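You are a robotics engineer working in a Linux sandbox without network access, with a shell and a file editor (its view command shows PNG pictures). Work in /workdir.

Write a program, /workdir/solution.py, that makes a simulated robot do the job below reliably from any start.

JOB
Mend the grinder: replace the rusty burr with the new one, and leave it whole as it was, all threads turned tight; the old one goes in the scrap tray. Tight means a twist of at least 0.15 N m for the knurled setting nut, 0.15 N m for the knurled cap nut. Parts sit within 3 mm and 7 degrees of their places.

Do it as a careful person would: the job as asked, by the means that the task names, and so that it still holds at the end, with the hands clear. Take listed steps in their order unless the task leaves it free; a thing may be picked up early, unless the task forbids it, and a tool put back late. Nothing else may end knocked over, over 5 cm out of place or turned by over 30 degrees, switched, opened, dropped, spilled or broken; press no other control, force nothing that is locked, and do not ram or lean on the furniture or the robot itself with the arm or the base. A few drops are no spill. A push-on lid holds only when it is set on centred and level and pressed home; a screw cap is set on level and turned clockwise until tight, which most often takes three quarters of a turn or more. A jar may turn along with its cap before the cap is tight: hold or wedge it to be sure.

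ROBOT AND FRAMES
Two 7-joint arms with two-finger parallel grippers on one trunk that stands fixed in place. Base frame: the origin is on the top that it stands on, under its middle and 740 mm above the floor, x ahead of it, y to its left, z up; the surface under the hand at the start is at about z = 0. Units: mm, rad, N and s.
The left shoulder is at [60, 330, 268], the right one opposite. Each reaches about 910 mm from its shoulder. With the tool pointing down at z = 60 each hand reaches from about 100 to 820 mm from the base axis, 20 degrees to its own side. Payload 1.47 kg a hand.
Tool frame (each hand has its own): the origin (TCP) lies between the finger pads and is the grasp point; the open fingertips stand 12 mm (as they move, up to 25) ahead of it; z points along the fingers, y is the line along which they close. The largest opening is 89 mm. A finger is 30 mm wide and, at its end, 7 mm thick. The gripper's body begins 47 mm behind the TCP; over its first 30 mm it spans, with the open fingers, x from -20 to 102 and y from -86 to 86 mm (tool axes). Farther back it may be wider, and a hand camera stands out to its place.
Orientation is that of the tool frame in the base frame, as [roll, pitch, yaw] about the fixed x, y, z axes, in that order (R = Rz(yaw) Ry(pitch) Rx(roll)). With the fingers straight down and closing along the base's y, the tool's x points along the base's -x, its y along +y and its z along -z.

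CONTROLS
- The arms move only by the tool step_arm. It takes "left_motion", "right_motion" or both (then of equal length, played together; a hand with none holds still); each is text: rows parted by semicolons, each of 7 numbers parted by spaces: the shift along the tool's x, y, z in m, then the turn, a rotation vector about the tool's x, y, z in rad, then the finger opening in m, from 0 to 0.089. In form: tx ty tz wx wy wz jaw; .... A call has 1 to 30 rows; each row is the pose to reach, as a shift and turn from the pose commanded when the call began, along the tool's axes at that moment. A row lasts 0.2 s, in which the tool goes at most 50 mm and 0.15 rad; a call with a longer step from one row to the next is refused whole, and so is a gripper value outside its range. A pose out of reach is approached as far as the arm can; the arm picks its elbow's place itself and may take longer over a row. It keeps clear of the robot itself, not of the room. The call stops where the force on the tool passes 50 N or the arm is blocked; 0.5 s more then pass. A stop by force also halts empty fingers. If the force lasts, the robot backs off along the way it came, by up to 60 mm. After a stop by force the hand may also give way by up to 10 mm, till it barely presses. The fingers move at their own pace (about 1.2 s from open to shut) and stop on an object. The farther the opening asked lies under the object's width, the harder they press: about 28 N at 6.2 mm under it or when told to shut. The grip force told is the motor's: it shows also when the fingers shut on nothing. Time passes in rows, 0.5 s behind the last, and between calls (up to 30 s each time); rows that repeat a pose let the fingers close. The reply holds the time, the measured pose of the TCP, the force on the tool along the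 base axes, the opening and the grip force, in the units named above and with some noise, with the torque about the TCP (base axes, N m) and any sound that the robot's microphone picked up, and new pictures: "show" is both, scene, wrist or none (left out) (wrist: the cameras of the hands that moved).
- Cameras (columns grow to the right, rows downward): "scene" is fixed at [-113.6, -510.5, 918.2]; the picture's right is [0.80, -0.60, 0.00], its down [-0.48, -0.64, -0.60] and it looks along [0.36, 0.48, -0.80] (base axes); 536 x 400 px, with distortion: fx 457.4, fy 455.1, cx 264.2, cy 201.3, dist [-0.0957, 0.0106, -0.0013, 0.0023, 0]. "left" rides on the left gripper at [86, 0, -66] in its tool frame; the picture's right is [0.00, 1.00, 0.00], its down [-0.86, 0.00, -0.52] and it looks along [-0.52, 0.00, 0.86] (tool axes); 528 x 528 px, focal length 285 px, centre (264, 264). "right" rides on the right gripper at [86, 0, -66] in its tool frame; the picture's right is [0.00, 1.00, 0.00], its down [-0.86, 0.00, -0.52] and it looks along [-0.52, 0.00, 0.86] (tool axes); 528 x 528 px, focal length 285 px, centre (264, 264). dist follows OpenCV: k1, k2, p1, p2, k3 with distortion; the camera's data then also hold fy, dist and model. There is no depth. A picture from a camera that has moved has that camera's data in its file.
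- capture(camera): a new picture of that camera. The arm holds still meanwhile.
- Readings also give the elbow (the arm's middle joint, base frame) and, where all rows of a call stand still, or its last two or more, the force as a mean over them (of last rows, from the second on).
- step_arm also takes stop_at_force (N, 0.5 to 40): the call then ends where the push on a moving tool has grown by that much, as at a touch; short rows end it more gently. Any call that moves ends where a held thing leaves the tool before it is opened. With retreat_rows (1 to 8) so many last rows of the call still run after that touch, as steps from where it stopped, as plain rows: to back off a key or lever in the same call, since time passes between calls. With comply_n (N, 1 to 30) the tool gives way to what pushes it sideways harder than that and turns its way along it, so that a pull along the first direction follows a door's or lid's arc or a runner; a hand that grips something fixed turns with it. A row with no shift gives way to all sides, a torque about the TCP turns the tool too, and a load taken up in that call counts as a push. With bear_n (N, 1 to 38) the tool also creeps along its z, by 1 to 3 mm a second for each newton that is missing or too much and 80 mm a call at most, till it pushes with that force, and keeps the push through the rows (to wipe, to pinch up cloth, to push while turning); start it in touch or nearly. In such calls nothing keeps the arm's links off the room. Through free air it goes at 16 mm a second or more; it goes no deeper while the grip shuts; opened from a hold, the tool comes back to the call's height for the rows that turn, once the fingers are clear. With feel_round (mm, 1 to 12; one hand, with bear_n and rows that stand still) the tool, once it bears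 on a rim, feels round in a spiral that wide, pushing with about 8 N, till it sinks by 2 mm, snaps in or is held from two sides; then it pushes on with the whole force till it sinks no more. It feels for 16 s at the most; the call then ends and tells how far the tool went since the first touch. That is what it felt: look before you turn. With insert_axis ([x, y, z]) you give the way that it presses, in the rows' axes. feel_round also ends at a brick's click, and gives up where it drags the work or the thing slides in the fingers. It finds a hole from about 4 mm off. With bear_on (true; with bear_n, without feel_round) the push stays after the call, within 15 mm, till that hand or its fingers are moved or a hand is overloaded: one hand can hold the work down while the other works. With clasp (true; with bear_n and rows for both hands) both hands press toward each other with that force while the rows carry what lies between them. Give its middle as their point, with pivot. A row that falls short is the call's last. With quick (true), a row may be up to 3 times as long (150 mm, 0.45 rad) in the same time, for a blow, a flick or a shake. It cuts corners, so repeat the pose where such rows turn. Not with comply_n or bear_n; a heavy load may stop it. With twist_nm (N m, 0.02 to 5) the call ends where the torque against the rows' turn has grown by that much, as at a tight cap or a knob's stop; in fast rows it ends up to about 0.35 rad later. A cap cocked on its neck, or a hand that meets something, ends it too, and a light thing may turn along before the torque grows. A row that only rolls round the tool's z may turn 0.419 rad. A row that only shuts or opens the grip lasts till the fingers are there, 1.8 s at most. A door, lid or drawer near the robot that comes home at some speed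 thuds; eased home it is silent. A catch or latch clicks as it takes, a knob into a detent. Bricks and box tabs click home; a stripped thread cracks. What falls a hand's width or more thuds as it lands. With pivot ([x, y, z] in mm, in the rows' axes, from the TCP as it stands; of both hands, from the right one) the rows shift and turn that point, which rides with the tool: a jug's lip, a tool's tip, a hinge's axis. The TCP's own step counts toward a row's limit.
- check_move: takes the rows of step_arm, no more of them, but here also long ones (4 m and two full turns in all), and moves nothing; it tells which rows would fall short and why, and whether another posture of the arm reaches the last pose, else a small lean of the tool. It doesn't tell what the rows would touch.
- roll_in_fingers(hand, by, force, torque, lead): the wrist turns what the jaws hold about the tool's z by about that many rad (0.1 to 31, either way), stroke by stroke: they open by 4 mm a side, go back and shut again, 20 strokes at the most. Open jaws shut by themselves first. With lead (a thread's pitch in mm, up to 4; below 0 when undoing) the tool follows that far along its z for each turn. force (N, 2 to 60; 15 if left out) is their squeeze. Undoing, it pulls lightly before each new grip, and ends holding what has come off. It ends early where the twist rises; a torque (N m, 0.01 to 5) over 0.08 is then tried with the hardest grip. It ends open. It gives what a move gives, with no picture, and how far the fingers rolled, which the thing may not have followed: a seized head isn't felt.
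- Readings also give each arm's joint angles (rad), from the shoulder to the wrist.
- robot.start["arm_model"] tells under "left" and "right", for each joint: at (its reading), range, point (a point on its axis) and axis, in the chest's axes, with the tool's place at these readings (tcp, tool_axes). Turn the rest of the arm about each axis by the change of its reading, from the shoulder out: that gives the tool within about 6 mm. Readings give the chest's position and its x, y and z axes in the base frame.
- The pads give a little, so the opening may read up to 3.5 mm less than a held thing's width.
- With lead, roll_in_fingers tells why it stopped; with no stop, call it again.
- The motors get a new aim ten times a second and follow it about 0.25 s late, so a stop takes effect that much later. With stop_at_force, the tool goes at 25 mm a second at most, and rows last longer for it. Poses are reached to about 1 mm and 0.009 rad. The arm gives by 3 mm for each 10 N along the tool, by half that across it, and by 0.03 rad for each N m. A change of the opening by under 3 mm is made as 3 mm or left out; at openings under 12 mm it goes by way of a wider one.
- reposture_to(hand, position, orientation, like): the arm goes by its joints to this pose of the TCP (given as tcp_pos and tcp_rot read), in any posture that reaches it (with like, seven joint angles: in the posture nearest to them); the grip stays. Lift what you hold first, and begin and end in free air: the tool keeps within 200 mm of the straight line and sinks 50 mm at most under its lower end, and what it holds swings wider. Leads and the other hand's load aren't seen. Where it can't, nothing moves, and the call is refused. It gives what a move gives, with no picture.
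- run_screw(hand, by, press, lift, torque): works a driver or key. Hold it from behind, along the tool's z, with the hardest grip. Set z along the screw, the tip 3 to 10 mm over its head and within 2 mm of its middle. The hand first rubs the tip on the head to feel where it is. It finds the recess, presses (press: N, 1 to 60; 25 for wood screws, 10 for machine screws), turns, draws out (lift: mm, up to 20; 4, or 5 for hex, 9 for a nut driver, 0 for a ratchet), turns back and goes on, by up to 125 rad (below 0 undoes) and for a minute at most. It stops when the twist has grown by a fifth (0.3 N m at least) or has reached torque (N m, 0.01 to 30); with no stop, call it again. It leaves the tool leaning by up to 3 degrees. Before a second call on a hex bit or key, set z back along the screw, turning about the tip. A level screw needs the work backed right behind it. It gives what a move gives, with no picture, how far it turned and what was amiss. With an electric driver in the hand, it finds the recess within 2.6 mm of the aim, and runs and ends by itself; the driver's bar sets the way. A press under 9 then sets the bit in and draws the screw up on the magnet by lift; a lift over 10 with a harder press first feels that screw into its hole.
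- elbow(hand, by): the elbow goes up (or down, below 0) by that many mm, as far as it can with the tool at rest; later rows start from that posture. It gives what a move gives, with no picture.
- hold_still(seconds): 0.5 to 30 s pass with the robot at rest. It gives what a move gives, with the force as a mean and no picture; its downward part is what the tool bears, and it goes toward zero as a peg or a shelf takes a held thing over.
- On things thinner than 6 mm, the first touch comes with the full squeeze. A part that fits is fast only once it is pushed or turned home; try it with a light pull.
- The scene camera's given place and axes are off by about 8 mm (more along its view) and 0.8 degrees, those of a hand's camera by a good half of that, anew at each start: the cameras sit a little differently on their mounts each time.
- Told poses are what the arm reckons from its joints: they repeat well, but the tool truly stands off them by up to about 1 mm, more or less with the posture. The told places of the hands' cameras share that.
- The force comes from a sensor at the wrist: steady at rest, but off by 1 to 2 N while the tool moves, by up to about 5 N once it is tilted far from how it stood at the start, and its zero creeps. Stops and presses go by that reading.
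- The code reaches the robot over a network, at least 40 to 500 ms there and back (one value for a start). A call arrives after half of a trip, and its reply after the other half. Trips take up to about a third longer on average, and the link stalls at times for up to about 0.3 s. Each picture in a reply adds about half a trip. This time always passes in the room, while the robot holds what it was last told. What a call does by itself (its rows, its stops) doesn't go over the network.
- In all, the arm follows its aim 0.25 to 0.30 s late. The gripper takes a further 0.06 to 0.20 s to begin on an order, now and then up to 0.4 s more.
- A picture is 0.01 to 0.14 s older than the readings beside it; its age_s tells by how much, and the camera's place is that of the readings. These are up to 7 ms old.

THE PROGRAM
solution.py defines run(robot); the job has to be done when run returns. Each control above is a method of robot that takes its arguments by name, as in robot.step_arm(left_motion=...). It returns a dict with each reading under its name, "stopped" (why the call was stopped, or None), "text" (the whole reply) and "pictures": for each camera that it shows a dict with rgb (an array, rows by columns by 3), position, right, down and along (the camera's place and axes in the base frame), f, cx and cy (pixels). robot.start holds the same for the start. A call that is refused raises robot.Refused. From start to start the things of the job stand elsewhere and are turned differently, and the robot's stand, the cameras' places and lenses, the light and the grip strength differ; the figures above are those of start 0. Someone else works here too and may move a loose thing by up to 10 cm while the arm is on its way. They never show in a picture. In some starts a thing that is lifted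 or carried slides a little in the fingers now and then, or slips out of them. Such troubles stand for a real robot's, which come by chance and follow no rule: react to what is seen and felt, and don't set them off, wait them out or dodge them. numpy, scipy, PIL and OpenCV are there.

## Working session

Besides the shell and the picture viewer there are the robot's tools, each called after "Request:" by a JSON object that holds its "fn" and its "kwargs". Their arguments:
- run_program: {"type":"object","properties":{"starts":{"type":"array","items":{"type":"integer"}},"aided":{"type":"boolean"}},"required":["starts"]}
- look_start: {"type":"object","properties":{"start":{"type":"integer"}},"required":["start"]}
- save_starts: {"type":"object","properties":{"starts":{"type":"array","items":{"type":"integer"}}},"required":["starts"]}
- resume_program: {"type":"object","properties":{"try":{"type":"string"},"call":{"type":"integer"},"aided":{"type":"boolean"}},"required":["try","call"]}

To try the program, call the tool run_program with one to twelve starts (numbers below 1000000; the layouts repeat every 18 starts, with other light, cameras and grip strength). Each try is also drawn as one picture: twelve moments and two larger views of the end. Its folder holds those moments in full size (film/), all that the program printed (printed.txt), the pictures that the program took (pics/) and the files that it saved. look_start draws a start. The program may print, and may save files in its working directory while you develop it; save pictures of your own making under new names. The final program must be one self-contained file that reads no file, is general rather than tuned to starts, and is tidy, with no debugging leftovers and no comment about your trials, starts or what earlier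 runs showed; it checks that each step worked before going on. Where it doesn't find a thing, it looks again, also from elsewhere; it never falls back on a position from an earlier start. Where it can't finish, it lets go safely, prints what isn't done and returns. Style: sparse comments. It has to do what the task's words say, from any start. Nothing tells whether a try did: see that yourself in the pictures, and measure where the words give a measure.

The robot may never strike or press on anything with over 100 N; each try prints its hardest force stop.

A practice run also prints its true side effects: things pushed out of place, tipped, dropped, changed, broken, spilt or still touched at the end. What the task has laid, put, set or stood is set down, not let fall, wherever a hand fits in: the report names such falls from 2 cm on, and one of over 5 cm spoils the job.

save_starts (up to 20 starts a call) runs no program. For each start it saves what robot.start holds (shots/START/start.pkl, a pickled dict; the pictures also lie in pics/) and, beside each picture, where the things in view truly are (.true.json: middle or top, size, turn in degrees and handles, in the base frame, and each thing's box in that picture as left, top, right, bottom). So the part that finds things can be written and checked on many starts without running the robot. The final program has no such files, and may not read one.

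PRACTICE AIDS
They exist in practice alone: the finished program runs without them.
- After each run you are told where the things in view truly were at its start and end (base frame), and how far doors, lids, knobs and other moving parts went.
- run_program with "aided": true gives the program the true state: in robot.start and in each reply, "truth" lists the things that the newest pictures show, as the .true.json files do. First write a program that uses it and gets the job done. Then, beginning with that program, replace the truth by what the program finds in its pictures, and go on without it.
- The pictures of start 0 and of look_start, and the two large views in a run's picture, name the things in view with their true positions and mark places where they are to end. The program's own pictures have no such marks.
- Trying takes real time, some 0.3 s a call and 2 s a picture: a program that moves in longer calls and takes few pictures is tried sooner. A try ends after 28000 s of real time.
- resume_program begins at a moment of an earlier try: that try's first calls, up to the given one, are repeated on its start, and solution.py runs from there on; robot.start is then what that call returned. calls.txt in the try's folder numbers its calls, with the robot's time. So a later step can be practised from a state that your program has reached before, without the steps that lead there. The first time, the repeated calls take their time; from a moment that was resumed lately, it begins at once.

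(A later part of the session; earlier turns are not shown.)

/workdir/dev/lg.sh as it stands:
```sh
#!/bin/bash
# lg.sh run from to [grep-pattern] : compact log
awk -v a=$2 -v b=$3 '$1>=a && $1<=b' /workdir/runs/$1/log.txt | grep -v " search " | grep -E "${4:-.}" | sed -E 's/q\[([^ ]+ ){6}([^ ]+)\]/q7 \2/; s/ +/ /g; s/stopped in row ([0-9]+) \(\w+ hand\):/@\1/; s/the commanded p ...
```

```bash
cd /workdir && cat src/c_view.py src/d_find.py; cat dev/x6.py dev/g.sh dev/ed.py dev/build.sh
```

```text
# ---------------------------------------------------------------- pictures

class View:
    """A hand camera's picture, with the poses of the camera and the tool."""

    def __init__(self, picture, tool, mount, opening):
        self.rgb = np.asarray(picture["rgb"], np.float32)
        self.f, self.centre = picture["f"], np.array([picture["cx"], picture["cy"]]) - 0.5
        self.tool, self.opening = tool, opening
        tone = np.sqrt(self.rgb / max(np.percentile(self.rgb[:300].mean(axis=2), 70), 20.0) + 0.01)
        self.tone = cv2.GaussianBlur(tone, (0, 0), 0.8)
        self.fields = {}
        self.frame = np.zeros(self.rgb.shape[:2], np.uint8)
        self.frame[3:470, 3:-3] = 1
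        self.set_mount(mount)

    def set_mount(self, mount):
        self.camera = self.tool @ mount
        self.open = self.frame.copy()
        for block in finger_blocks(self.opening):
            hull = cv2.convexHull(np.round(self.project(self.tool.place(block.corners()))).astype(np.int32))
            cv2.fillConvexPoly(self.open, hull, 0)

    def project(self, points, camera=None):
        q = (camera or self.camera).local(points)
        return q[..., :2] / np.maximum(q[..., 2:], 1.0) * self.f + self.centre

    def on_level(self, pixels, z):
        pixels = np.asarray(pixels, float)
        rays = np.concatenate([(pixels - self.centre) / self.f, np.ones_like(pixels[..., :1])], -1) @ self.camera.R.T
        return self.camera.p + rays * (z - self.camera.p[2]) / np.minimum(rays[..., 2:], -1e-3)

    def sample(self, image, pixels):
        h, w = image.shape[:2]
        return image[np.clip(pixels[..., 1] + 0.5, 0, h - 1).astype(int), np.clip(pixels[..., 0] + 0.5, 0, w - 1).astype(int)]

    def shows(self, points):
        return self.sample(self.open, self.project(points)) > 0

    def coloured(self, colour):
        """A mask of the red, blue or wood coloured pixels."""
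        r, g, b = np.log(cv2.blur(self.rgb, (3, 3)) + 4).transpose(2, 0, 1)
        warm, yellow = r - g, g - b
        if colour == "red":
            return ((warm > 0.75) & (yellow < 0.5 * warm)).astype(np.uint8)
        if colour == "blue":
            return (b - r > 0.5).astype(np.uint8)
        rough = (abs(warm - 0.22) < 0.14) & (abs(yellow - 0.3) < 0.2) & (self.open > 0)
        warm, yellow, g = (x - np.median(x[rough]) for x in (warm, yellow, g))
        other = (abs(warm - 0.03) > 0.11) | (abs(yellow - 0.06) > 0.2) | (g < -0.9) | (warm + yellow < -0.17)
        return 1 - cv2.morphologyEx(other.astype(np.uint8), cv2.MORPH_CLOSE, np.ones((5, 5), np.uint8))

    def field(self, blur):
        """Edge direction at each pixel as a doubled angle; near unit length on a clear edge."""
        if blur not in self.fields:
            smooth = cv2.GaussianBlur(self.tone, (0, 0), blur)
            gx, gy = (cv2.Sobel(smooth, cv2.CV_32F, *d) / 8 for d in ((1, 0), (0, 1)))
            xx, yy, xy = (gx * gx).sum(2), (gy * gy).sum(2), (gx * gy).sum(2)
            floor = (0.035 / math.hypot(blur, 1.2)) ** 2
            self.fields[blur] = ((xx - yy + 2j * xy) / (xx + yy + floor)).astype(np.complex64)
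        return self.fields[blur]

    def edges(self, solids, pose, spacing=2.0, hidden_by=()):
        """The visible edge points in the solids' frame, their pixels and their normals in the picture."""
        points, tangents = visible_edges(solids, pose.local(self.camera.p), spacing, hidden_by)
        pixels = self.project(pose.place(points))
        along = self.project(pose.place(points + 0.2 * tangents)) - pixels
        normals = along[:, ::-1] * [1, -1] / (np.linalg.norm(along, axis=1)[:, None] + 1e-9)
        return points, pixels, normals

    def agreement(self, pixels, normals, blur=0.5):
        """How well the picture's edges run as the given ones do, from about 0 to 1."""
        wanted = (normals[:, 0] - 1j * normals[:, 1]) ** 2
        seen = self.sample(self.open, pixels)
        total = ((self.sample(self.field(blur), pixels) * wanted).real * seen).sum(-1)
        return total / np.maximum(seen.sum(-1), 0.6 * len(normals) + 1e-9)

    def score(self, solids, pose, hidden_by=()):
        return float(self.agreement(*self.edges(solids, pose, 1.5, hidden_by)[1:]))

    def scan(self, solids, pose, shifts, blur=0.5, spacing=2.5, hidden_by=()):
        """The score of the solids at each of many shifts from a pose."""
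        points, _, normals = self.edges(solids, pose, spacing, hidden_by)
        placed = pose.place(points)
        return np.concatenate([self.agreement(self.project(placed + part[:, None]), normals, blur)
                               for part in np.array_split(shifts, 1 + len(shifts) // 1500)])

    def match(self, solids, pose, reach, hidden_by=()):
        """For each edge point, the nearest strong edge across it in the picture."""
        points, pixels, normals = self.edges(solids, pose, 1.5, hidden_by)
        steps = np.arange(-reach - 1.5, reach + 1.6, 0.5)
        line = (pixels[:, None] + normals[:, None] * steps[:, None]).astype(np.float32)
        if not len(line):
            return points, pixels, normals, np.zeros(0)
        tones = cv2.remap(self.tone, line[..., 0], line[..., 1], cv2.INTER_CUBIC) ** 2
        slope = np.linalg.norm(tones[:, 2:] - tones[:, :-2], axis=2)
        a, b, c = slope[:, :-2], slope[:, 1:-1], slope[:, 2:]
        steps = steps[2:-2]
        merit = np.where((b >= a) & (b > c), np.sqrt(b) * np.exp(-0.5 * (steps / reach) ** 2), 0)
        rows, best = np.arange(len(b)), merit.argmax(axis=1)
        a, b, c = a[rows, best], b[rows, best], c[rows, best]
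        offset = steps[best] + 0.25 * (a - c) / np.minimum(a - 2 * b + c, -1e-9)
        good = (merit[rows, best] > 0) & self.sample(self.open, line).all(axis=1)
        pixels = pixels + normals * np.clip(offset, -reach, reach)[:, None]
        return points[good], pixels[good], normals[good], (b / np.hypot(b, 0.04))[good] ** 2


def misfit(view, matches, pose, camera=None, tolerance=0.6):
    points, pixels, normals, weights = matches
    r = ((view.project(pose.place(points), camera) - pixels) * normals).sum(axis=1)
    return weights * np.sign(r) * np.sqrt(np.log1p((r / tolerance) ** 2)) * tolerance / 0.6


def refine(views, solids, pose, freedom, frame=ORIGIN, hidden_by=()):
    """Fit a pose to the pictures; freedom tells how far it may shift and turn along the frame's axes."""
    start, freedom, x = frame.inverse() @ pose, np.array(freedom, float), np.zeros(6)
    for reach in (3.0, 2.0, 1.5):
        matches = [v.match(solids, pose, reach, hidden_by) for v in views]

        def residuals(x):
            trial = frame @ start.nudged(x * freedom)
            return np.concatenate([x] + [misfit(v, m, trial) for v, m in zip(views, matches)])

        x = least_squares(residuals, x, method="lm", max_nfev=80).x
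        pose = frame @ start.nudged(x * freedom)
    return pose


def disc_of_shifts(radius, step):
    g = np.arange(-int(radius / step), int(radius / step) + 1) * float(step)
    shifts = np.array([[x, y, 0] for x in g for y in g])
    return shifts[np.linalg.norm(shifts, axis=1) <= radius]
def search(view, shape, around, radius, hidden_by=(), keep=4):
    """The best fit of an upright shape near a point, as (score, pose)."""
    scale = np.linalg.norm(around - view.camera.p) / view.f
    tile = min(radius, 60 * scale)
    shifts, peaks = disc_of_shifts(tile, 1.5 * scale), []
    for offset in disc_of_shifts(radius + 0.7 * tile, 1.4 * tile) if radius > tile else [np.zeros(3)]:
        if view.sample(view.frame, view.project(around + offset + 20 * UP)):
            scores = view.scan(shape.core, upright(around + offset), shifts, 1.0, hidden_by=hidden_by)
            peaks.append((scores.max(), around + offset + shifts[scores.argmax()]))
    peaks.sort(key=lambda peak: -peak[0])
    fits = [fit_upright(view, shape, p, hidden_by) for value, p in peaks[:keep] if value > 0.6 * peaks[0][0]]
    return max(fits, key=lambda fit: fit[0], default=(0.0, upright(around)))


def fit_upright(view, shape, p, hidden_by=()):
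    solids, pose = shape.solids, upright(p)
    if shape.period:
        shifts = disc_of_shifts(3, 1)
        pose = max((upright(p, yaw) for yaw in np.arange(0, shape.period, 0.05)),
                   key=lambda trial: view.scan(shape.extras, trial, shifts, 1.0, 3.0, hidden_by).max())
        pose = upright(p + shifts[view.scan(solids, pose, shifts, 1.0, hidden_by=hidden_by).argmax()], pose.yaw)
    pose = refine([view], solids, pose, [3, 3, 0.3, 0, 0, 0.05 * bool(shape.period)], hidden_by=hidden_by)
    return view.score(solids, pose, hidden_by), pose


def calibrate(views, solids, pose, mount):
    """Fit the camera's mount and the grinder's pose together, from views round the grinder."""
    shifts = np.vstack([disc_of_shifts(12, 1) + z * UP for z in (-6, -3, 0, 3, 6)])
    poses = []
    for view in views:
        rough = Pose(pose.p + shifts[view.scan(solids, pose, shifts, hidden_by=BOX_WALLS).argmax()], pose.R)
        poses.append(refine([view], solids, rough, [5, 5, 5, 0.01, 0.01, 0.03], hidden_by=BOX_WALLS))
    x, freedom = np.zeros(12), np.array([5, 5, 5, 0.012, 0.012, 0.012, 10, 10, 0.3, 0, 0, 0.1])

    def unpack(x):
        return mount.nudged((x * freedom)[:6]), pose.nudged((x * freedom)[6:])

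    def residuals(x, matches, tolerance):
        on_tool, grinder = unpack(x)
        return np.concatenate([x] + [misfit(v, m, grinder, v.tool @ on_tool, tolerance) for v, m in zip(views, matches)])

    for reach, tolerance in ((2.0, 20.0), (2.0, 0.6), (1.5, 0.6)):
        matches = [v.match(solids, p, reach, BOX_WALLS) for v, p in zip(views, poses)]
        x = least_squares(residuals, x, method="lm", args=(matches, tolerance)).x
        poses = [unpack(x)[1]] * len(views)
        for view in views:
            view.set_mount(unpack(x)[0])
    return unpack(x)


def find_patch(view, colour, z, size):
    """The pose of a plain coloured rectangle of about this size, if the view shows it whole."""
    mask = cv2.morphologyEx(view.coloured(colour) & view.open, cv2.MORPH_OPEN, np.ones((7, 7), np.uint8))
    for outline in cv2.findContours(mask, cv2.RETR_EXTERNAL, cv2.CHAIN_APPROX_NONE)[0]:
        points = view.on_level(outline[:, 0], z)[:, :2].astype(np.float32)
        middle, sides, angle = cv2.minAreaRect(points)
        if np.allclose(sorted(sides), size, atol=20) and cv2.contourArea(points) > 0.7 * sides[0] * sides[1]:
            return upright(at(middle, 0), math.radians(angle + 90 * (sides[1] > sides[0])))
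    return None


def outline_of(part):
    """The solids by which a part is known however it is turned about its own axis."""
    return part.solids if part.shape is CRANK else part.shape.core


def middle_of(part, pose):
    """The point on the ground under the middle of a part's round body."""
    return at(pose.place(part.middle), pose.place(part.points)[:, 2].min())


def rest_poses(part):
    """The ways in which a part can rest on the origin, in one list for each side that may be down."""
    for rest in ((0, 0, 0), *part.shape.rests):
        pose = Pose(np.zeros(3), turn(rest))
        pose = Pose(-middle_of(part, pose), pose.R)
        is_round = abs(pose.R[2, 2]) > 0.999 and part.shape is not CRANK
        yield [upright(np.zeros(3), yaw) @ pose for yaw in np.arange(0, 2 * PI, 7 if is_round else 3.6 / np.ptp(part.points))]


def guesses(views, part, places, rise=0.5, tile=100):
    """The best fits, as (score, pose), of a part that rests in any way on any of these places."""
    solids, found = outline_of(part), []
    tiles = np.unique(views[0].project(places) // tile, axis=0, return_inverse=True)[1].ravel()
    for group in (places[tiles == k] for k in np.unique(tiles)):
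        middle = group.mean(axis=0)
        blur = max(1.0, round(1.2 * views[0].f / np.linalg.norm(middle - views[0].camera.p) * 2) / 2)
        for poses in rest_poses(part):
            scores = np.array([sum(view.scan(solids, upright(middle) @ pose, group - middle, blur, 3.0) for view in views)
                               for pose in poses])
            k, i = np.unravel_index(scores.argmax(), scores.shape)
            found.append((scores[k, i], upright(group[i]) @ poses[k]))
    found.sort(key=lambda fit: -fit[0])
    return sorted((settle(views, part, pose, rise) for _, pose in found[:6]), key=lambda fit: -fit[0])


def settle(views, part, pose, rise):
    """Refine the pose of a part that rests anyhow; gives (score, pose)."""
    solids, middle = outline_of(part), part.points.mean(axis=0)
    centred = [Placed(solid, upright(-middle)) for solid in solids]
    pose = pose @ upright(middle)
    for _ in range(2):
        pose = refine(views, centred, pose, [3, 3, rise, 0.03 * rise, 0.03 * rise, 0.15])
    return np.mean([view.score(centred, pose) for view in views]), pose @ upright(-middle)


def is_rusty(view, pose):
    red, _, blue = np.log(view.sample(view.rgb, view.project(pose.place(cloud(BURR.core)))) + 4).T
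    return np.median(red - blue) > 1.1


class Table:
    """A map of the table top that tells where bare wood has been seen."""

    CELL = 5.0
    CORNER = np.array([-100.0, -800.0])

    def __init__(self):
        x, y = np.meshgrid(np.arange(180), np.arange(320), indexing="ij")
        self.points = np.stack([x, y, 0 * x], -1) * self.CELL + at(self.CORNER, 0)
        self.bare = np.zeros(x.shape, bool)

    def cells(self, points):
        index = np.clip(np.round((points[..., :2] - self.CORNER) / self.CELL), 0, np.array(self.bare.shape) - 1).astype(int)
        return index[..., 0], index[..., 1]

    def add(self, view):
        self.bare |= view.sample(view.coloured("wood") & view.open, view.project(self.points)) > 0

    def disc(self, middle, radius):
        return np.linalg.norm(self.points[..., :2] - middle[:2], axis=-1) < radius

    def crowding(self, ground, known):
        """A measure of how much points run into, or come near, the known things and whatever is not ground."""
        depth = cv2.distanceTransform((~ground).astype(np.uint8), cv2.DIST_L2, 5) * self.CELL
        foreign = np.where(depth > self.CELL, 20 + 3 * depth, 0).clip(0, 270).astype(np.float32)
        wall = np.flatnonzero(ground.sum(axis=1) > 8).max()
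        foreign[wall:] = 1000
        heights = foreign.copy()
        for points in known:
            np.maximum.at(heights, self.cells(points), points[:, 2])
        near, wide = (cv2.dilate(heights, cv2.getStructuringElement(cv2.MORPH_ELLIPSE, (n, n))) for n in (3, 11))

        def measure(points):
            cells, z = self.cells(points), np.maximum(points[:, 2], MAT_TOP)
            if (foreign[cells] - z).max() > 50:
                return math.inf
            into, by, around = (np.clip(h - z, 0, 15) for h in (heights[cells], near[cells], wide[cells] * 1.15 - 1))
            return 20 * into.max() + 20 * math.sqrt(into.sum()) + 6 * math.sqrt(by.sum()) + 2 * math.sqrt(around.sum())
        return measure
_p2=print
def print(*a): _log("!!", *a)
_drops={}; _slip_on=Repair.slip_on; _N={'hopper':2,'new burr':2,'crank':2}
def _slip_on2(self,hand,part):
    if _drops.get(part.name,0)>=_N.get(part.name,1): return _slip_on(self,hand,part)
    _drops[part.name]=_drops.get(part.name,0)+1
    h=_rng.uniform(60,140); hand.shift(h*UP)
    try: hand.move(Pose(hand.pose.p,hand.pose.R@turn([_rng.uniform(-0.25,0.25),_rng.uniform(-0.4,0.4),0])),stop_at_force=5,step=5)
    except Setback: pass
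    part.pose,part.lost=upright(at(hand.held.p,0)),True; hand.part=None; hand.set_jaw(60.0); hand.robot.hold_still(seconds=2)
    _log('DROP',part.name,_drops[part.name],part.pose.p,round(h))
    raise Setback('dropped')
Repair.slip_on=_slip_on2
_run0=_run
def _run(robot):
    global _rng
    _rng=np.random.default_rng(int(robot.start['pictures']['left']['rgb'].sum()))
    _run0(robot); _print([(s.__name__,p.name) for s,p in _S['job'].plan[:1]])
g () 
{ 
    dev/lg.sh $1 $2 $3 "${4:-.}" 400 | grep -vE "^ *[0-9]+ [0-9.]+ (check |look)" | sed -E 's/^ *([0-9]+) [0-9.]+ /\1 /; s/ Tz [-0-9.]+//; s/mv ([lr]) /\1/; s/ -> /→/' | cut -c1-${5:-130}
}
def sub(f,a,b,n=1):
    s=open(f).read(); assert s.count(a)>=1,(f,a); assert n is None or s.count(a)==n,(f,a,s.count(a)); open(f,'w').write(s.replace(a,b))
def between(f,a,b,new):
    s=open(f).read(); i=s.index(a); j=s.index(b,i+1) if b else len(s); open(f,'w').write(s[:i]+new+s[j:])
A,B,C,D,H,J,Z=['src/'+x+'.py' for x in 'a_geo b_parts c_view d_find e_hand f_job z_debug'.split()]
#!/bin/bash
cd /workdir
python3 - "$@" <<'P'
import glob,sys
fs=sorted(glob.glob('src/[a-y]_*.py'))+([] if 'final' in sys.argv else ['src/z_debug.py'])+[a for a in sys.argv[1:] if a.endswith('.py')]
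open('solution.py','w').write('\n\n\n'.join(open(f).read().strip('\n') for f in fs)+'\n')
P
python3 -m py_compile solution.py && wc -l solution.py
```

```bash
cd /workdir && cat dev/drops.py; python3 dev/drops.py 020 | cut -c1-220; ls runs | grep 020
```

```text
import sys,re,glob,collections
for d in sorted(glob.glob(f'runs/{sys.argv[1]}_start*')):
    L=open(d+'/log.txt').read().split('\n'); cur=None; out=[]
    for l in L:
        m=re.match(r'\s*(\d+)\s+([\d.]+) (.*)',l)
        if not m: continue
        c,t,s=int(m[1]),float(m[2]),m[3]
        if s.startswith('DROP'):
            cur=dict(c=c,t=t,name=s.split()[1][:5],true='',ev='',end=t); out.append(cur); continue
        if not cur: continue
        if s.startswith('== take_off') or s.startswith('== put_on'):
            if cur['name'] not in s: cur=None; continue
        cur['end']=t
        m=re.search(r'TRUE\[\[([-\d.]+), ([-\d.]+)\] y\S+ t(\d+) z\[([-\d.]+)',s)
        if m and not cur['true'] and (s.startswith('guesses') or s.startswith('inspect')): cur['true']='(%d,%d) t%s z%d'%(float(m[1]),float(m[2]),m[3],float(m[4]))
        if s.startswith('inspect'): cur['ev']+='I' if ' True ' in s else 'i'
        if s.startswith('== locate'): cur['ev']+=' L'
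        if s.startswith('== stand_up'): cur['ev']+='U'
        if s.startswith('== pick_up'): cur['ev']+='P'
        if s.startswith('!!') and 'dropped' not in s: cur['ev']+='!'+('F' if '50 N' in s else 'm' if 'met some' in s else 'c' if 'not close' in s else 'r' if 'reach' in s or 'short' in s else 's' if 'surface' in s else 'l' if 'left the' in s else 'N' if 'not found' in s else 'o')
        if s.startswith('FAIL'): cur['ev']+=' FAIL'
    print(d[9:])
    for o in out: print('  c%d %s %s %ds%s'%(o['c'],o['name'],o['true'],o['end']-o['t'],o['ev'][:90]))
start16
  c223 new (250,-401) t103 z-7 92s LIU LIP
  c280 new (205,-14) t103 z-13 123s LIU!r LIP
  c360 space (339,-91) t90 z-4 257s LIU!m LiiIU!m LIU LiIU!r LIP
  c586 hoppe (365,48) t0 z0 68s LIP
  c613 hoppe (349,45) t0 z0 135s LIP LIP
  c661 setti (166,36) t0 z0 160s LIP
  c741 crank (220,-64) t73 z-6 137s LIU LIP
  c792 crank (383,-78) t0 z0 159s LIP!mP!mP!mPP
  c873 cap (164,61) t0 z0 211s LIP
start2
  c227 new (367,-366) t103 z-13 90s LiIU LIP
  c313 new (379,-344) t103 z-13 156s LIU LIU LIP
  c416 space (293,-231) t90 z-4 116s LIU LIP!l LIP
  c507 hoppe (421,165) t73 z-31 233s LIU LIU LIP
  c587 hoppe (504,209) t81 z-28 935s Liiiiiiiiiiiiiiiiiiiiiiii!N!o
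start20
  c227 new (274,-375) t0 z6 30s LIP
  c250 new (297,-422) t103 z-7 104s LIU L!r LIP
  c335 space (342,114) t180 z0 44s LIP
  c376 hoppe (284,-147) t119 z-26 1141s Liiiii!o Liiiiiiiiiiiiiiiiiiiiiiiiiii!N!o
start22
  c215 new (251,-265) t103 z-13 210s LiiiiIU LIP!l LIP
  c361 space (131,-116) t90 z-4 109s LIU LIP
  c431 hoppe (391,-62) t0 z0 80s LIP
  c456 hoppe (394,-35) t0 z0 93s LIP
  c500 setti (265,176) t0 z0 198s LIPP
  c587 crank (108,-26) t73 z-6 253s LIU LIP!l LIPP
  c673 crank (248,200) t73 z-6 153s LIU LIP
  c740 cap (393,-7) t0 z0 235s LIP
start7
  c256 new (265,-179) t0 z6 34s LIP
  c277 new (267,-181) t0 z6 54s LIP
  c316 space (230,1) t90 z-4 112s LiIU!oU!FU!oU!FU!FU!F!o
start9
  c228 new (274,-184) t0 z6 35s LIP
  c249 new (279,-181) t0 z6 50s LIP
  c290 space (252,-111) t90 z-4 230s LiiIU L!o L!r LIP!l LIU L!r LIU L!o L!r!o
020_start16
020_start2
020_start20
020_start22
020_start7
020_start9
```

```bash
cd /workdir && source dev/g.sh; g 020_start2 440 470 . 190 | head -60; echo; g 020_start22 280 305 . 190 | head -50
```

```text
440 l7 [-26.9 -0. 17.3] 0.00→[146.2,-10.2,33.9] q7 -1.22 F [-0.4 -0.3 0. ] o 17.6 
441 l9 [-15.2 -0. 9.7] 0.00→[146.8,-10.5,26.3] q7 -1.23 F [-0.6 -0.4 1. ] o 17.6 @6 touch
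442 l3 [0. 0. 0.] 0.00→[146.8,-10.4,26.2] q7 -1.23 F [-0.6 -0.5 0.6] o 35.5 
443 l2 [-0. -0. -48.] 0.00→[180.1,11.9,52.7] q7 -1.30 F [-0.3 -0.1 0.3] o 35.5 
443 == locate spacer sleeve
444 roomiest left n7 [129.2 -21.5 234. ] tw 0.0 lean -0.0
445 l20 [185.7 -0.4 -47. ] -1.09→[128.7,-21.8,233.9] q7 0.35 F [-0.1 -0.2 0.3] o 88.3 
446 guesses n3486 0.78 [133. -19.] t1 | 0.53 [310. 159.] t91 | 0.51 [133. -21.] t90 TRUE[[133,-20] y100.0 t0 z[0,16]]
446 == inspect spacer sleeve
447 roomiest left n28 [133.1 -19.4 85.7] tw 0.6 lean -0.0
448 l11 [-1.4 -4.2 148.2] -0.61→[133.2,-19.9,85.6] q7 0.76 F [-0.1 0. 0.5] o 88.3 
450 roomiest left n28 [133.1 -19.4 85.7] tw -2.4 lean -0.0
451 l4 [-0. -0.1 -146.8] 0.00→[133.3,-19.3,232.7] q7 0.89 F [-0.6 0.1 -0.1] o 88.3 
452 l8 [0. 0. 0.] 3.00→[133.4,-20,233.1] q7 -1.71 F [-0.6 0. 0.4] o 88.3 
453 l7 [0.2 0.2 146.9] -0.00→[133.1,-18.6,85.5] q7 -1.61 F [-0.3 0.1 0.2] o 88.3 
454 guesses n429 0.79 [133. -19.] t0 | 0.56 [133. -19.] t91 TRUE[[133,-20] y100.0 t0 z[0,16]]
454 inspect spacer sleeve True [132.6 -19.3 0. ] y-0.4 t0.0 mid [132.6 -19.3 0. ] TRUE[[133,-20] y100.0 t0 z[0,16]]
454 == pick_up spacer sleeve
455 roomiest left n84 [132.6 -19.3 28. ] tw -2.5 lean -0.0
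455 best_grip left spacer sleeve tw -2.5 lean -0.00 crowd 8
456 l2 [0.3 -0.3 12.7] 0.10→[133.1,-19,73.1] q7 -1.70 F [-0.1 0.5 0.3] o 38.7 
457 spot spacer sleeve True [132.7 -19.3 0. ] y-0.0 t0.0 TRUE[[133,-20] y100.0 t0 z[0,16]]
458 l4 [-0. -0.1 -0. ] 0.00→[133.2,-19,73] q7 -1.70 F [-0.1 0.5 0.4] o 30.7 
459 l10 [0. -0.1 45. ] 0.00→[133.3,-19.4,27.5] q7 -1.64 F [-0.4 0.3 0.3] o 30.7 
460 l3 [0. 0. 0.] 0.00→[133.2,-19.4,27.5] q7 -1.64 F [-0.6 0.3 0.4] o 18.9 
461 l2 [0. 0. -15.] 0.00→[133,-19.2,42.9] q7 -1.66 F [-0.1 -0.3 -0.1] o 18.9 
461 == slip_on spacer sleeve
462 roomiest left n21 [178.4 -140.4 142. ] tw -0.2 lean -0.0
462 best_grip left spacer sleeve tw -0.2 lean -0.00 crowd 900
463 l5 [0.2 0.1 -190.7] 0.00→[131.8,-18.9,233.3] q7 -1.80 F [-0.5 0. -0.5] o 18.9 
464 l6 [0. 0. 0.] -2.29→[132,-19.3,233.3] q7 0.16 F [-0.3 -0.1 0.4] o 0.0 @6 the held thing left the tool; 
464 !! the spacer sleeve has left the left hand
464 == back_off 
465 l3 [0. 0. 0.] 0.00→[132,-19.3,233.3] q7 0.16 F [-0.4 -0.2 0.3] o 44.8 
466 l1 [0. 0. 0.] 0.00→[132,-19.3,233.3] q7 0.16 F [-0.4 -0.2 0.3] o 44.8 
466 == put_on spacer sleeve
466 == locate spacer sleeve
467 roomiest left n7 [132.1 -19.7 234. ] tw 0.0 lean -0.0
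468 l3 [0.4 -0.1 -0.7] -0.21→[132.6,-19.5,234] q7 0.34 F [-0.3 0.6 0.4] o 88.8 
469 guesses n3378 0.77 [133. -18.] t2 | 0.53 [309. 159.] t91 | 0.49 [134. -20.] t90 TRUE[[132,-19] y-74.0 t0 z[0,16]]
469 == inspect spacer sleeve
470 roomiest left n28 [132.6 -18.4 85.7] tw 0.6 lean -0.0

280 l3 [0. 0. 0.] 1.20→[250.8,-265.4,232.7] q7 -0.65 F [-0.3 0.1 0. ] o 88.7 
281 l6 [0.1 0. 129.5] -0.00→[251.6,-265.6,102.6] q7 -0.66 F [-0.2 -0.1 -0.3] o 88.7 
282 guesses n429 0.55 [251. -265.] t103 | 0.21 [254. -274.] t176 | 0.17 [250. -271.] t2 TRUE[[251,-265] y145.0 t103 z[-13,40]]
282 inspect new burr True [249.6 -281.4 17.5] y-92.0 t103.1 mid [251.3 -264.9 -0.7] TRUE[[251,-265] y145.0 t103 z[-13,40]]
282 == stand_up new burr
283 roomiest left n48 [251.2 -266. 27.5] tw -0.4 lean -1.0
284 l9 [0.4 -0.1 -130.9] -0.17→[251,-266.5,234] q7 -2.00 F [0.3 0.1 -0.3] o 52.0 
285 l4 [-126.7 0. 81.3] 0.00→[251,-266.9,83.6] q7 -2.64 F [-0.1 0.3 -0.2] o 52.0 
286 l4 [-0.1 -0. -0.2] 0.00→[250.6,-266.1,83.8] q7 -2.64 F [0.1 0.1 -0.4] o 52.0 
287 l12 [-47.1 -0.1 30.2] 0.00→[250.7,-266.2,27.4] q7 -2.78 F [0.2 0.3 -0.3] o 52.0 
288 l3 [0. 0. 0.] 0.00→[251.5,-265.6,27.8] q7 -2.78 F [0. 0.5 0. ] o 33.1 
289 l2 [12.6 0. -8.1] 0.00→[251.4,-265.8,41.8] q7 -2.75 F [0.2 0.2 -1. ] o 33.1 
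290 roomiest left n400 [261.5 208.2 23.2] tw 1.1 lean 0.5
290 parking new burr [261.5 208.2 23.2] tw 1.1 crowd 0
291 l20 [2.8 24.5 -353. ] -1.25→[256.7,30.3,236] q7 0.58 F [-0.2 0.3 -1.5] o 33.1 
292 l14 [-56.3 -173.7 165.5] -0.85→[260.1,208.3,65.1] q7 0.53 F [0.1 0.2 -1.1] o 33.1 
293 l7 [13.9 -0. 28.8] 0.00→[260.7,208.3,33.4] q7 0.46 F [0.1 0.1 -1.1] o 33.1 
294 l9 [7.8 -0. 16.2] 0.00→[260.2,208.4,28.8] q7 0.45 F [0.2 -0.1 -0.1] o 33.1 @4 touch
295 l3 [0. 0. 0.] 0.00→[260.2,208.4,28.8] q7 0.45 F [0.1 -0.1 -0.3] o 50.8 
296 l2 [0. 0. -48.] 0.00→[277.6,220.5,71.9] q7 0.51 F [0. 0.1 -0.6] o 50.8 
296 == locate new burr
297 roomiest left n7 [253.6 203.5 234. ] tw 0.0 lean -0.0
298 l16 [-97. 0. -133.1] 1.16→[254.2,203.3,233.4] q7 -0.08 F [-0. 0. -0.5] o 88.7 
299 guesses n2568 0.71 [253. 203.] t1 | 0.55 [261. 55.] t100 | 0.54 [264. 63.] t100 TRUE[[253,203] y12.0 t0 z[0,34]]
299 == inspect new burr
300 roomiest left n28 [253.5 203.5 193.5] tw 0.6 lean -0.0
301 l8 [-0.1 0.1 40.3] -0.60→[253.3,203.7,193.3] q7 0.41 F [-0.2 0.1 -0.4] o 88.7 
303 roomiest left n28 [253.5 203.5 193.5] tw -0.6 lean -0.0
304 l1 [-0. -0. -39.] 0.00→[253.3,203.1,232.4] q7 0.41 F [0.1 0.1 -0.5] o 88.7 
305 l3 [0. 0. 0.] 1.20→[253.8,203.3,232.6] q7 -0.57 F [0. 0.1 -0.5] o 88.7 
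```

```bash
cd /workdir && source dev/g.sh; g 020_start22 305 325 "mv|!!|==" 150 | head -24; echo; g 020_start22 620 650 "mv|!!|==" 150 | grep -B9 -A1 "has left"; echo;  g 020_start9 335 420 "mv|!!|==|roomiest|check|elbow" 170 | head -70
```

```text
305 l3 [0. 0. 0.] 1.20→[253.8,203.3,232.6] q7 -0.57 F [0. 0.1 -0.5] o 88.7 
306 l4 [-0. -0.1 39. ] -0.00→[253.3,203.8,193.6] q7 -0.57 F [0. 0. -0.5] o 88.7 
307 == pick_up new burr
309 l1 [-0. 0. -39.] 0.00→[253.3,203.2,232.9] q7 -0.56 F [-0.1 0. -0.5] o 41.2 
310 l4 [0. 0. 0.] -1.60→[253.3,203,232.4] q7 0.74 F [0.1 0. -0.5] o 41.2 
311 l10 [10.9 0.4 142.5] 0.00→[263.5,207.4,90.3] q7 0.46 F [0.1 -0.1 -0.4] o 41.2 
313 l4 [-0.8 0.1 0.4] -0.00→[262.6,206.9,90.2] q7 0.46 F [0.2 0. -0.5] o 33.1 
314 l10 [19.2 -0. 40.8] -0.00→[262.8,207.3,44.9] q7 0.41 F [0.2 0.1 -0.4] o 33.1 
315 l3 [0. 0. 0.] 0.00→[262.9,207.3,45] q7 0.41 F [0.1 0.2 -0.1] o 20.3 
316 l2 [-6.4 0. -13.6] 0.00→[262.5,207,60.1] q7 0.43 F [0.1 0.3 -1.8] o 20.3 
317 l3 [-41. 0.1 -87.4] 0.00→[262.7,206.6,156.7] q7 0.52 F [0.3 -0.1 -0.5] o 0.0 @3 the held thing left the tool; 
317 !! the new burr has left the left hand
317 == back_off 
318 l3 [0. 0. 0.] 0.00→[262.9,206.6,156.6] q7 0.52 F [0.2 0.1 -0.7] o 44.8 
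319 l17 [-33.9 0.1 -72.6] 0.00→[263,206.7,236.9] q7 0.58 F [0.3 0.2 -0.5] o 44.8 
319 == put_on new burr
319 == locate new burr
321 l12 [-8.9 0. 7.3] 0.99→[252.8,202.4,233.6] q7 -0.10 F [0.2 0.1 -0.6] o 88.7 
322 == inspect new burr
324 l8 [10.5 11.4 40.4] -0.55→[255.2,187.2,194] q7 0.38 F [0.1 0.2 -0.5] o 88.7 

625 l12 [-0. -0.1 -0.1] 1.20→[230.7,244.2,254.1] q7 -0.72 F [0.4 -0.5 -0.3] o 88.7 
626 == pick_up crank
628 l12 [6.7 -4.4 179.1] -0.58→[237.1,240,75.4] q7 -0.17 F [0.7 -0.7 -0.1] o 42.5 
630 l4 [1.3 0.2 -0.4] -0.00→[237.8,239.3,75.1] q7 -0.17 F [0.6 -0.4 -0.3] o 34.4 
631 l9 [13.4 -0.1 42.9] 0.00→[238.3,239.2,30.3] q7 -0.12 F [0.7 -0.6 -0.1] o 34.4 
632 l3 [0. 0. 0.] 0.00→[238.2,239.2,30.4] q7 -0.12 F [0.7 -0.6 0.1] o 22.0 
633 l2 [-4.5 -0. -14.3] 0.00→[238,239.5,45.6] q7 -0.14 F [0.8 -0.4 -0.2] o 22.0 
634 == stand_on 
635 l14 [32.7 -0.4 -38.7] -0.48→[238.1,239.5,187.4] q7 -0.21 F [0.3 -0.4 -0.5] o 0.0 @4 the held thing left the tool; 
635 !! the crank has left the left hand
635 == back_off 

351 == inspect spacer sleeve
352 roomiest left n28 [-1.7 89.7 175.8] tw 0.6 lean -0.0
353 l11 [-220.3 142.5 58.3] 0.01→[-1.1,90.5,176.3] q7 0.23 F [0.2 -0.4 -0.4] o 88.8 
382 == inspect spacer sleeve
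383 roomiest left n28 [252.7 -112.2 85.4] tw 0.6 lean -0.0
384 l16 [276.9 -169.8 90.3] -0.66→[251.9,-112.5,85.6] q7 0.70 F [0.3 -0.6 -0.3] o 88.8 
386 roomiest left n28 [252.7 -112.2 85.4] tw -0.6 lean -0.0
387 l18 [0.1 -0.1 0. ] 1.20→[251.9,-112.4,85.8] q7 -0.50 F [0.3 -0.4 0. ] o 88.8 
388 == stand_up spacer sleeve
389 roomiest left n14 [256.4 -106.2 30.3] tw 1.9 lean 0.3
390 l4 [-0. 0.1 -147. ] 0.00→[252.4,-112.7,232.8] q7 -0.58 F [0.1 -0.5 -0.1] o 37.6 
391 l7 [0. 0. 0.] -2.54→[252.3,-112.4,232.1] q7 1.95 F [-0.1 -0.2 -0.6] o 37.6 
392 l6 [7.1 -1.6 -3.6] 0.00→[257,-106.2,236.2] q7 1.63 F [-0.2 -0.5 -0.1] o 37.6 
393 l4 [49.2 -0.1 159.6] -0.00→[256.2,-106.8,68.9] q7 1.52 F [0.2 -0.4 -0.1] o 37.6 
394 l4 [0.1 -0.1 -0. ] -0.00→[256.2,-106.5,68.7] q7 1.52 F [0.1 -0.2 -0.1] o 37.6 
395 l8 [11.5 -0. 36.9] -0.00→[256.5,-106.5,31.3] q7 1.47 F [-0.3 0.5 2.9] o 37.6 
396 l3 [0. 0. 0.] 0.00→[256.1,-106.6,30.4] q7 1.48 F [0. -0.2 0.7] o 17.6 
397 l2 [-4.4 -0. -14.3] 0.00→[256.9,-106,44.9] q7 1.49 F [0. -0.7 -0.4] o 17.6 
398 roomiest left n400 [167. 228.4 21.9] tw -1.9 lean -1.0
399 l20 [12.8 -125.2 -202.6] 1.46→[219.5,33.5,234.3] q7 0.41 F [0.1 -0.4 -0.5] o 17.6 
400 l20 [-149.2 -115.9 -36.3] 1.61→[169.6,219.7,232.8] q7 -1.53 F [-0.3 -0.5 -0.3] o 17.6 
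401 l6 [-141.1 8.1 94.5] 0.06→[167.2,229,63.4] q7 -1.80 F [-0.4 -0.3 -0.1] o 17.6 
402 l7 [-26.9 -0. 17.3] 0.00→[167.2,228.5,31.9] q7 -1.83 F [-0.3 -0.3 0. ] o 17.6 
403 l9 [-15.2 -0. 9.7] 0.00→[167.8,228.2,26.5] q7 -1.83 F [0.2 -0.3 0.7] o 17.6 @5 touch
404 l3 [0. 0. 0.] 0.00→[167.7,228.2,26.5] q7 -1.83 F [-0.3 -0.3 0.2] o 35.5 
405 l2 [-0. -0. -48.] 0.00→[203.8,246,52.5] q7 -1.86 F [-0.5 -0.3 0.1] o 35.5 
405 == locate spacer sleeve
406 roomiest left n7 [152.7 220.7 234. ] tw 0.0 lean -0.0
407 l20 [181.5 -0.5 -53.4] -1.51→[189.6,239.2,233.5] q7 -1.41 F [-0.2 -0.3 0.1] o 88.8 @11 the arm was blocked (arm near the robot's body); 
407 !! the left arm @11 the arm was blocked (arm near the robot's body); 
407 == back_off 
408 l1 [2. 0. -2.2] 0.00→[189.3,239.3,236.2] q7 -1.40 F [-0.3 -0.3 -0.2] o 88.8 
408 == put_on spacer sleeve
408 == locate spacer sleeve
415 !! the left hand does not reach there
415 == back_off 
416 l1 [0. 0. -0.1] 0.00→[189.4,239.3,236.2] q7 -1.40 F [-0.3 -0.4 -0.1] o 88.8 
416 == put_on spacer sleeve
416 == locate spacer sleeve
417 elbow left [0.112,-0.878,-0.265,2.773,0.361,1.691,-2.25] 
418 l20 [-67. 50.4 -240.8] -1.68→[273,439.2,371.6] q7 -1.03 F [-0.1 -0.4 -0.5] o 88.8 
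419 l6 [4.3 -44.6 -28.1] -0.38→[289.8,480,400.3] q7 -0.70 F [-0.1 -0.4 -0.1] o 88.8 
```

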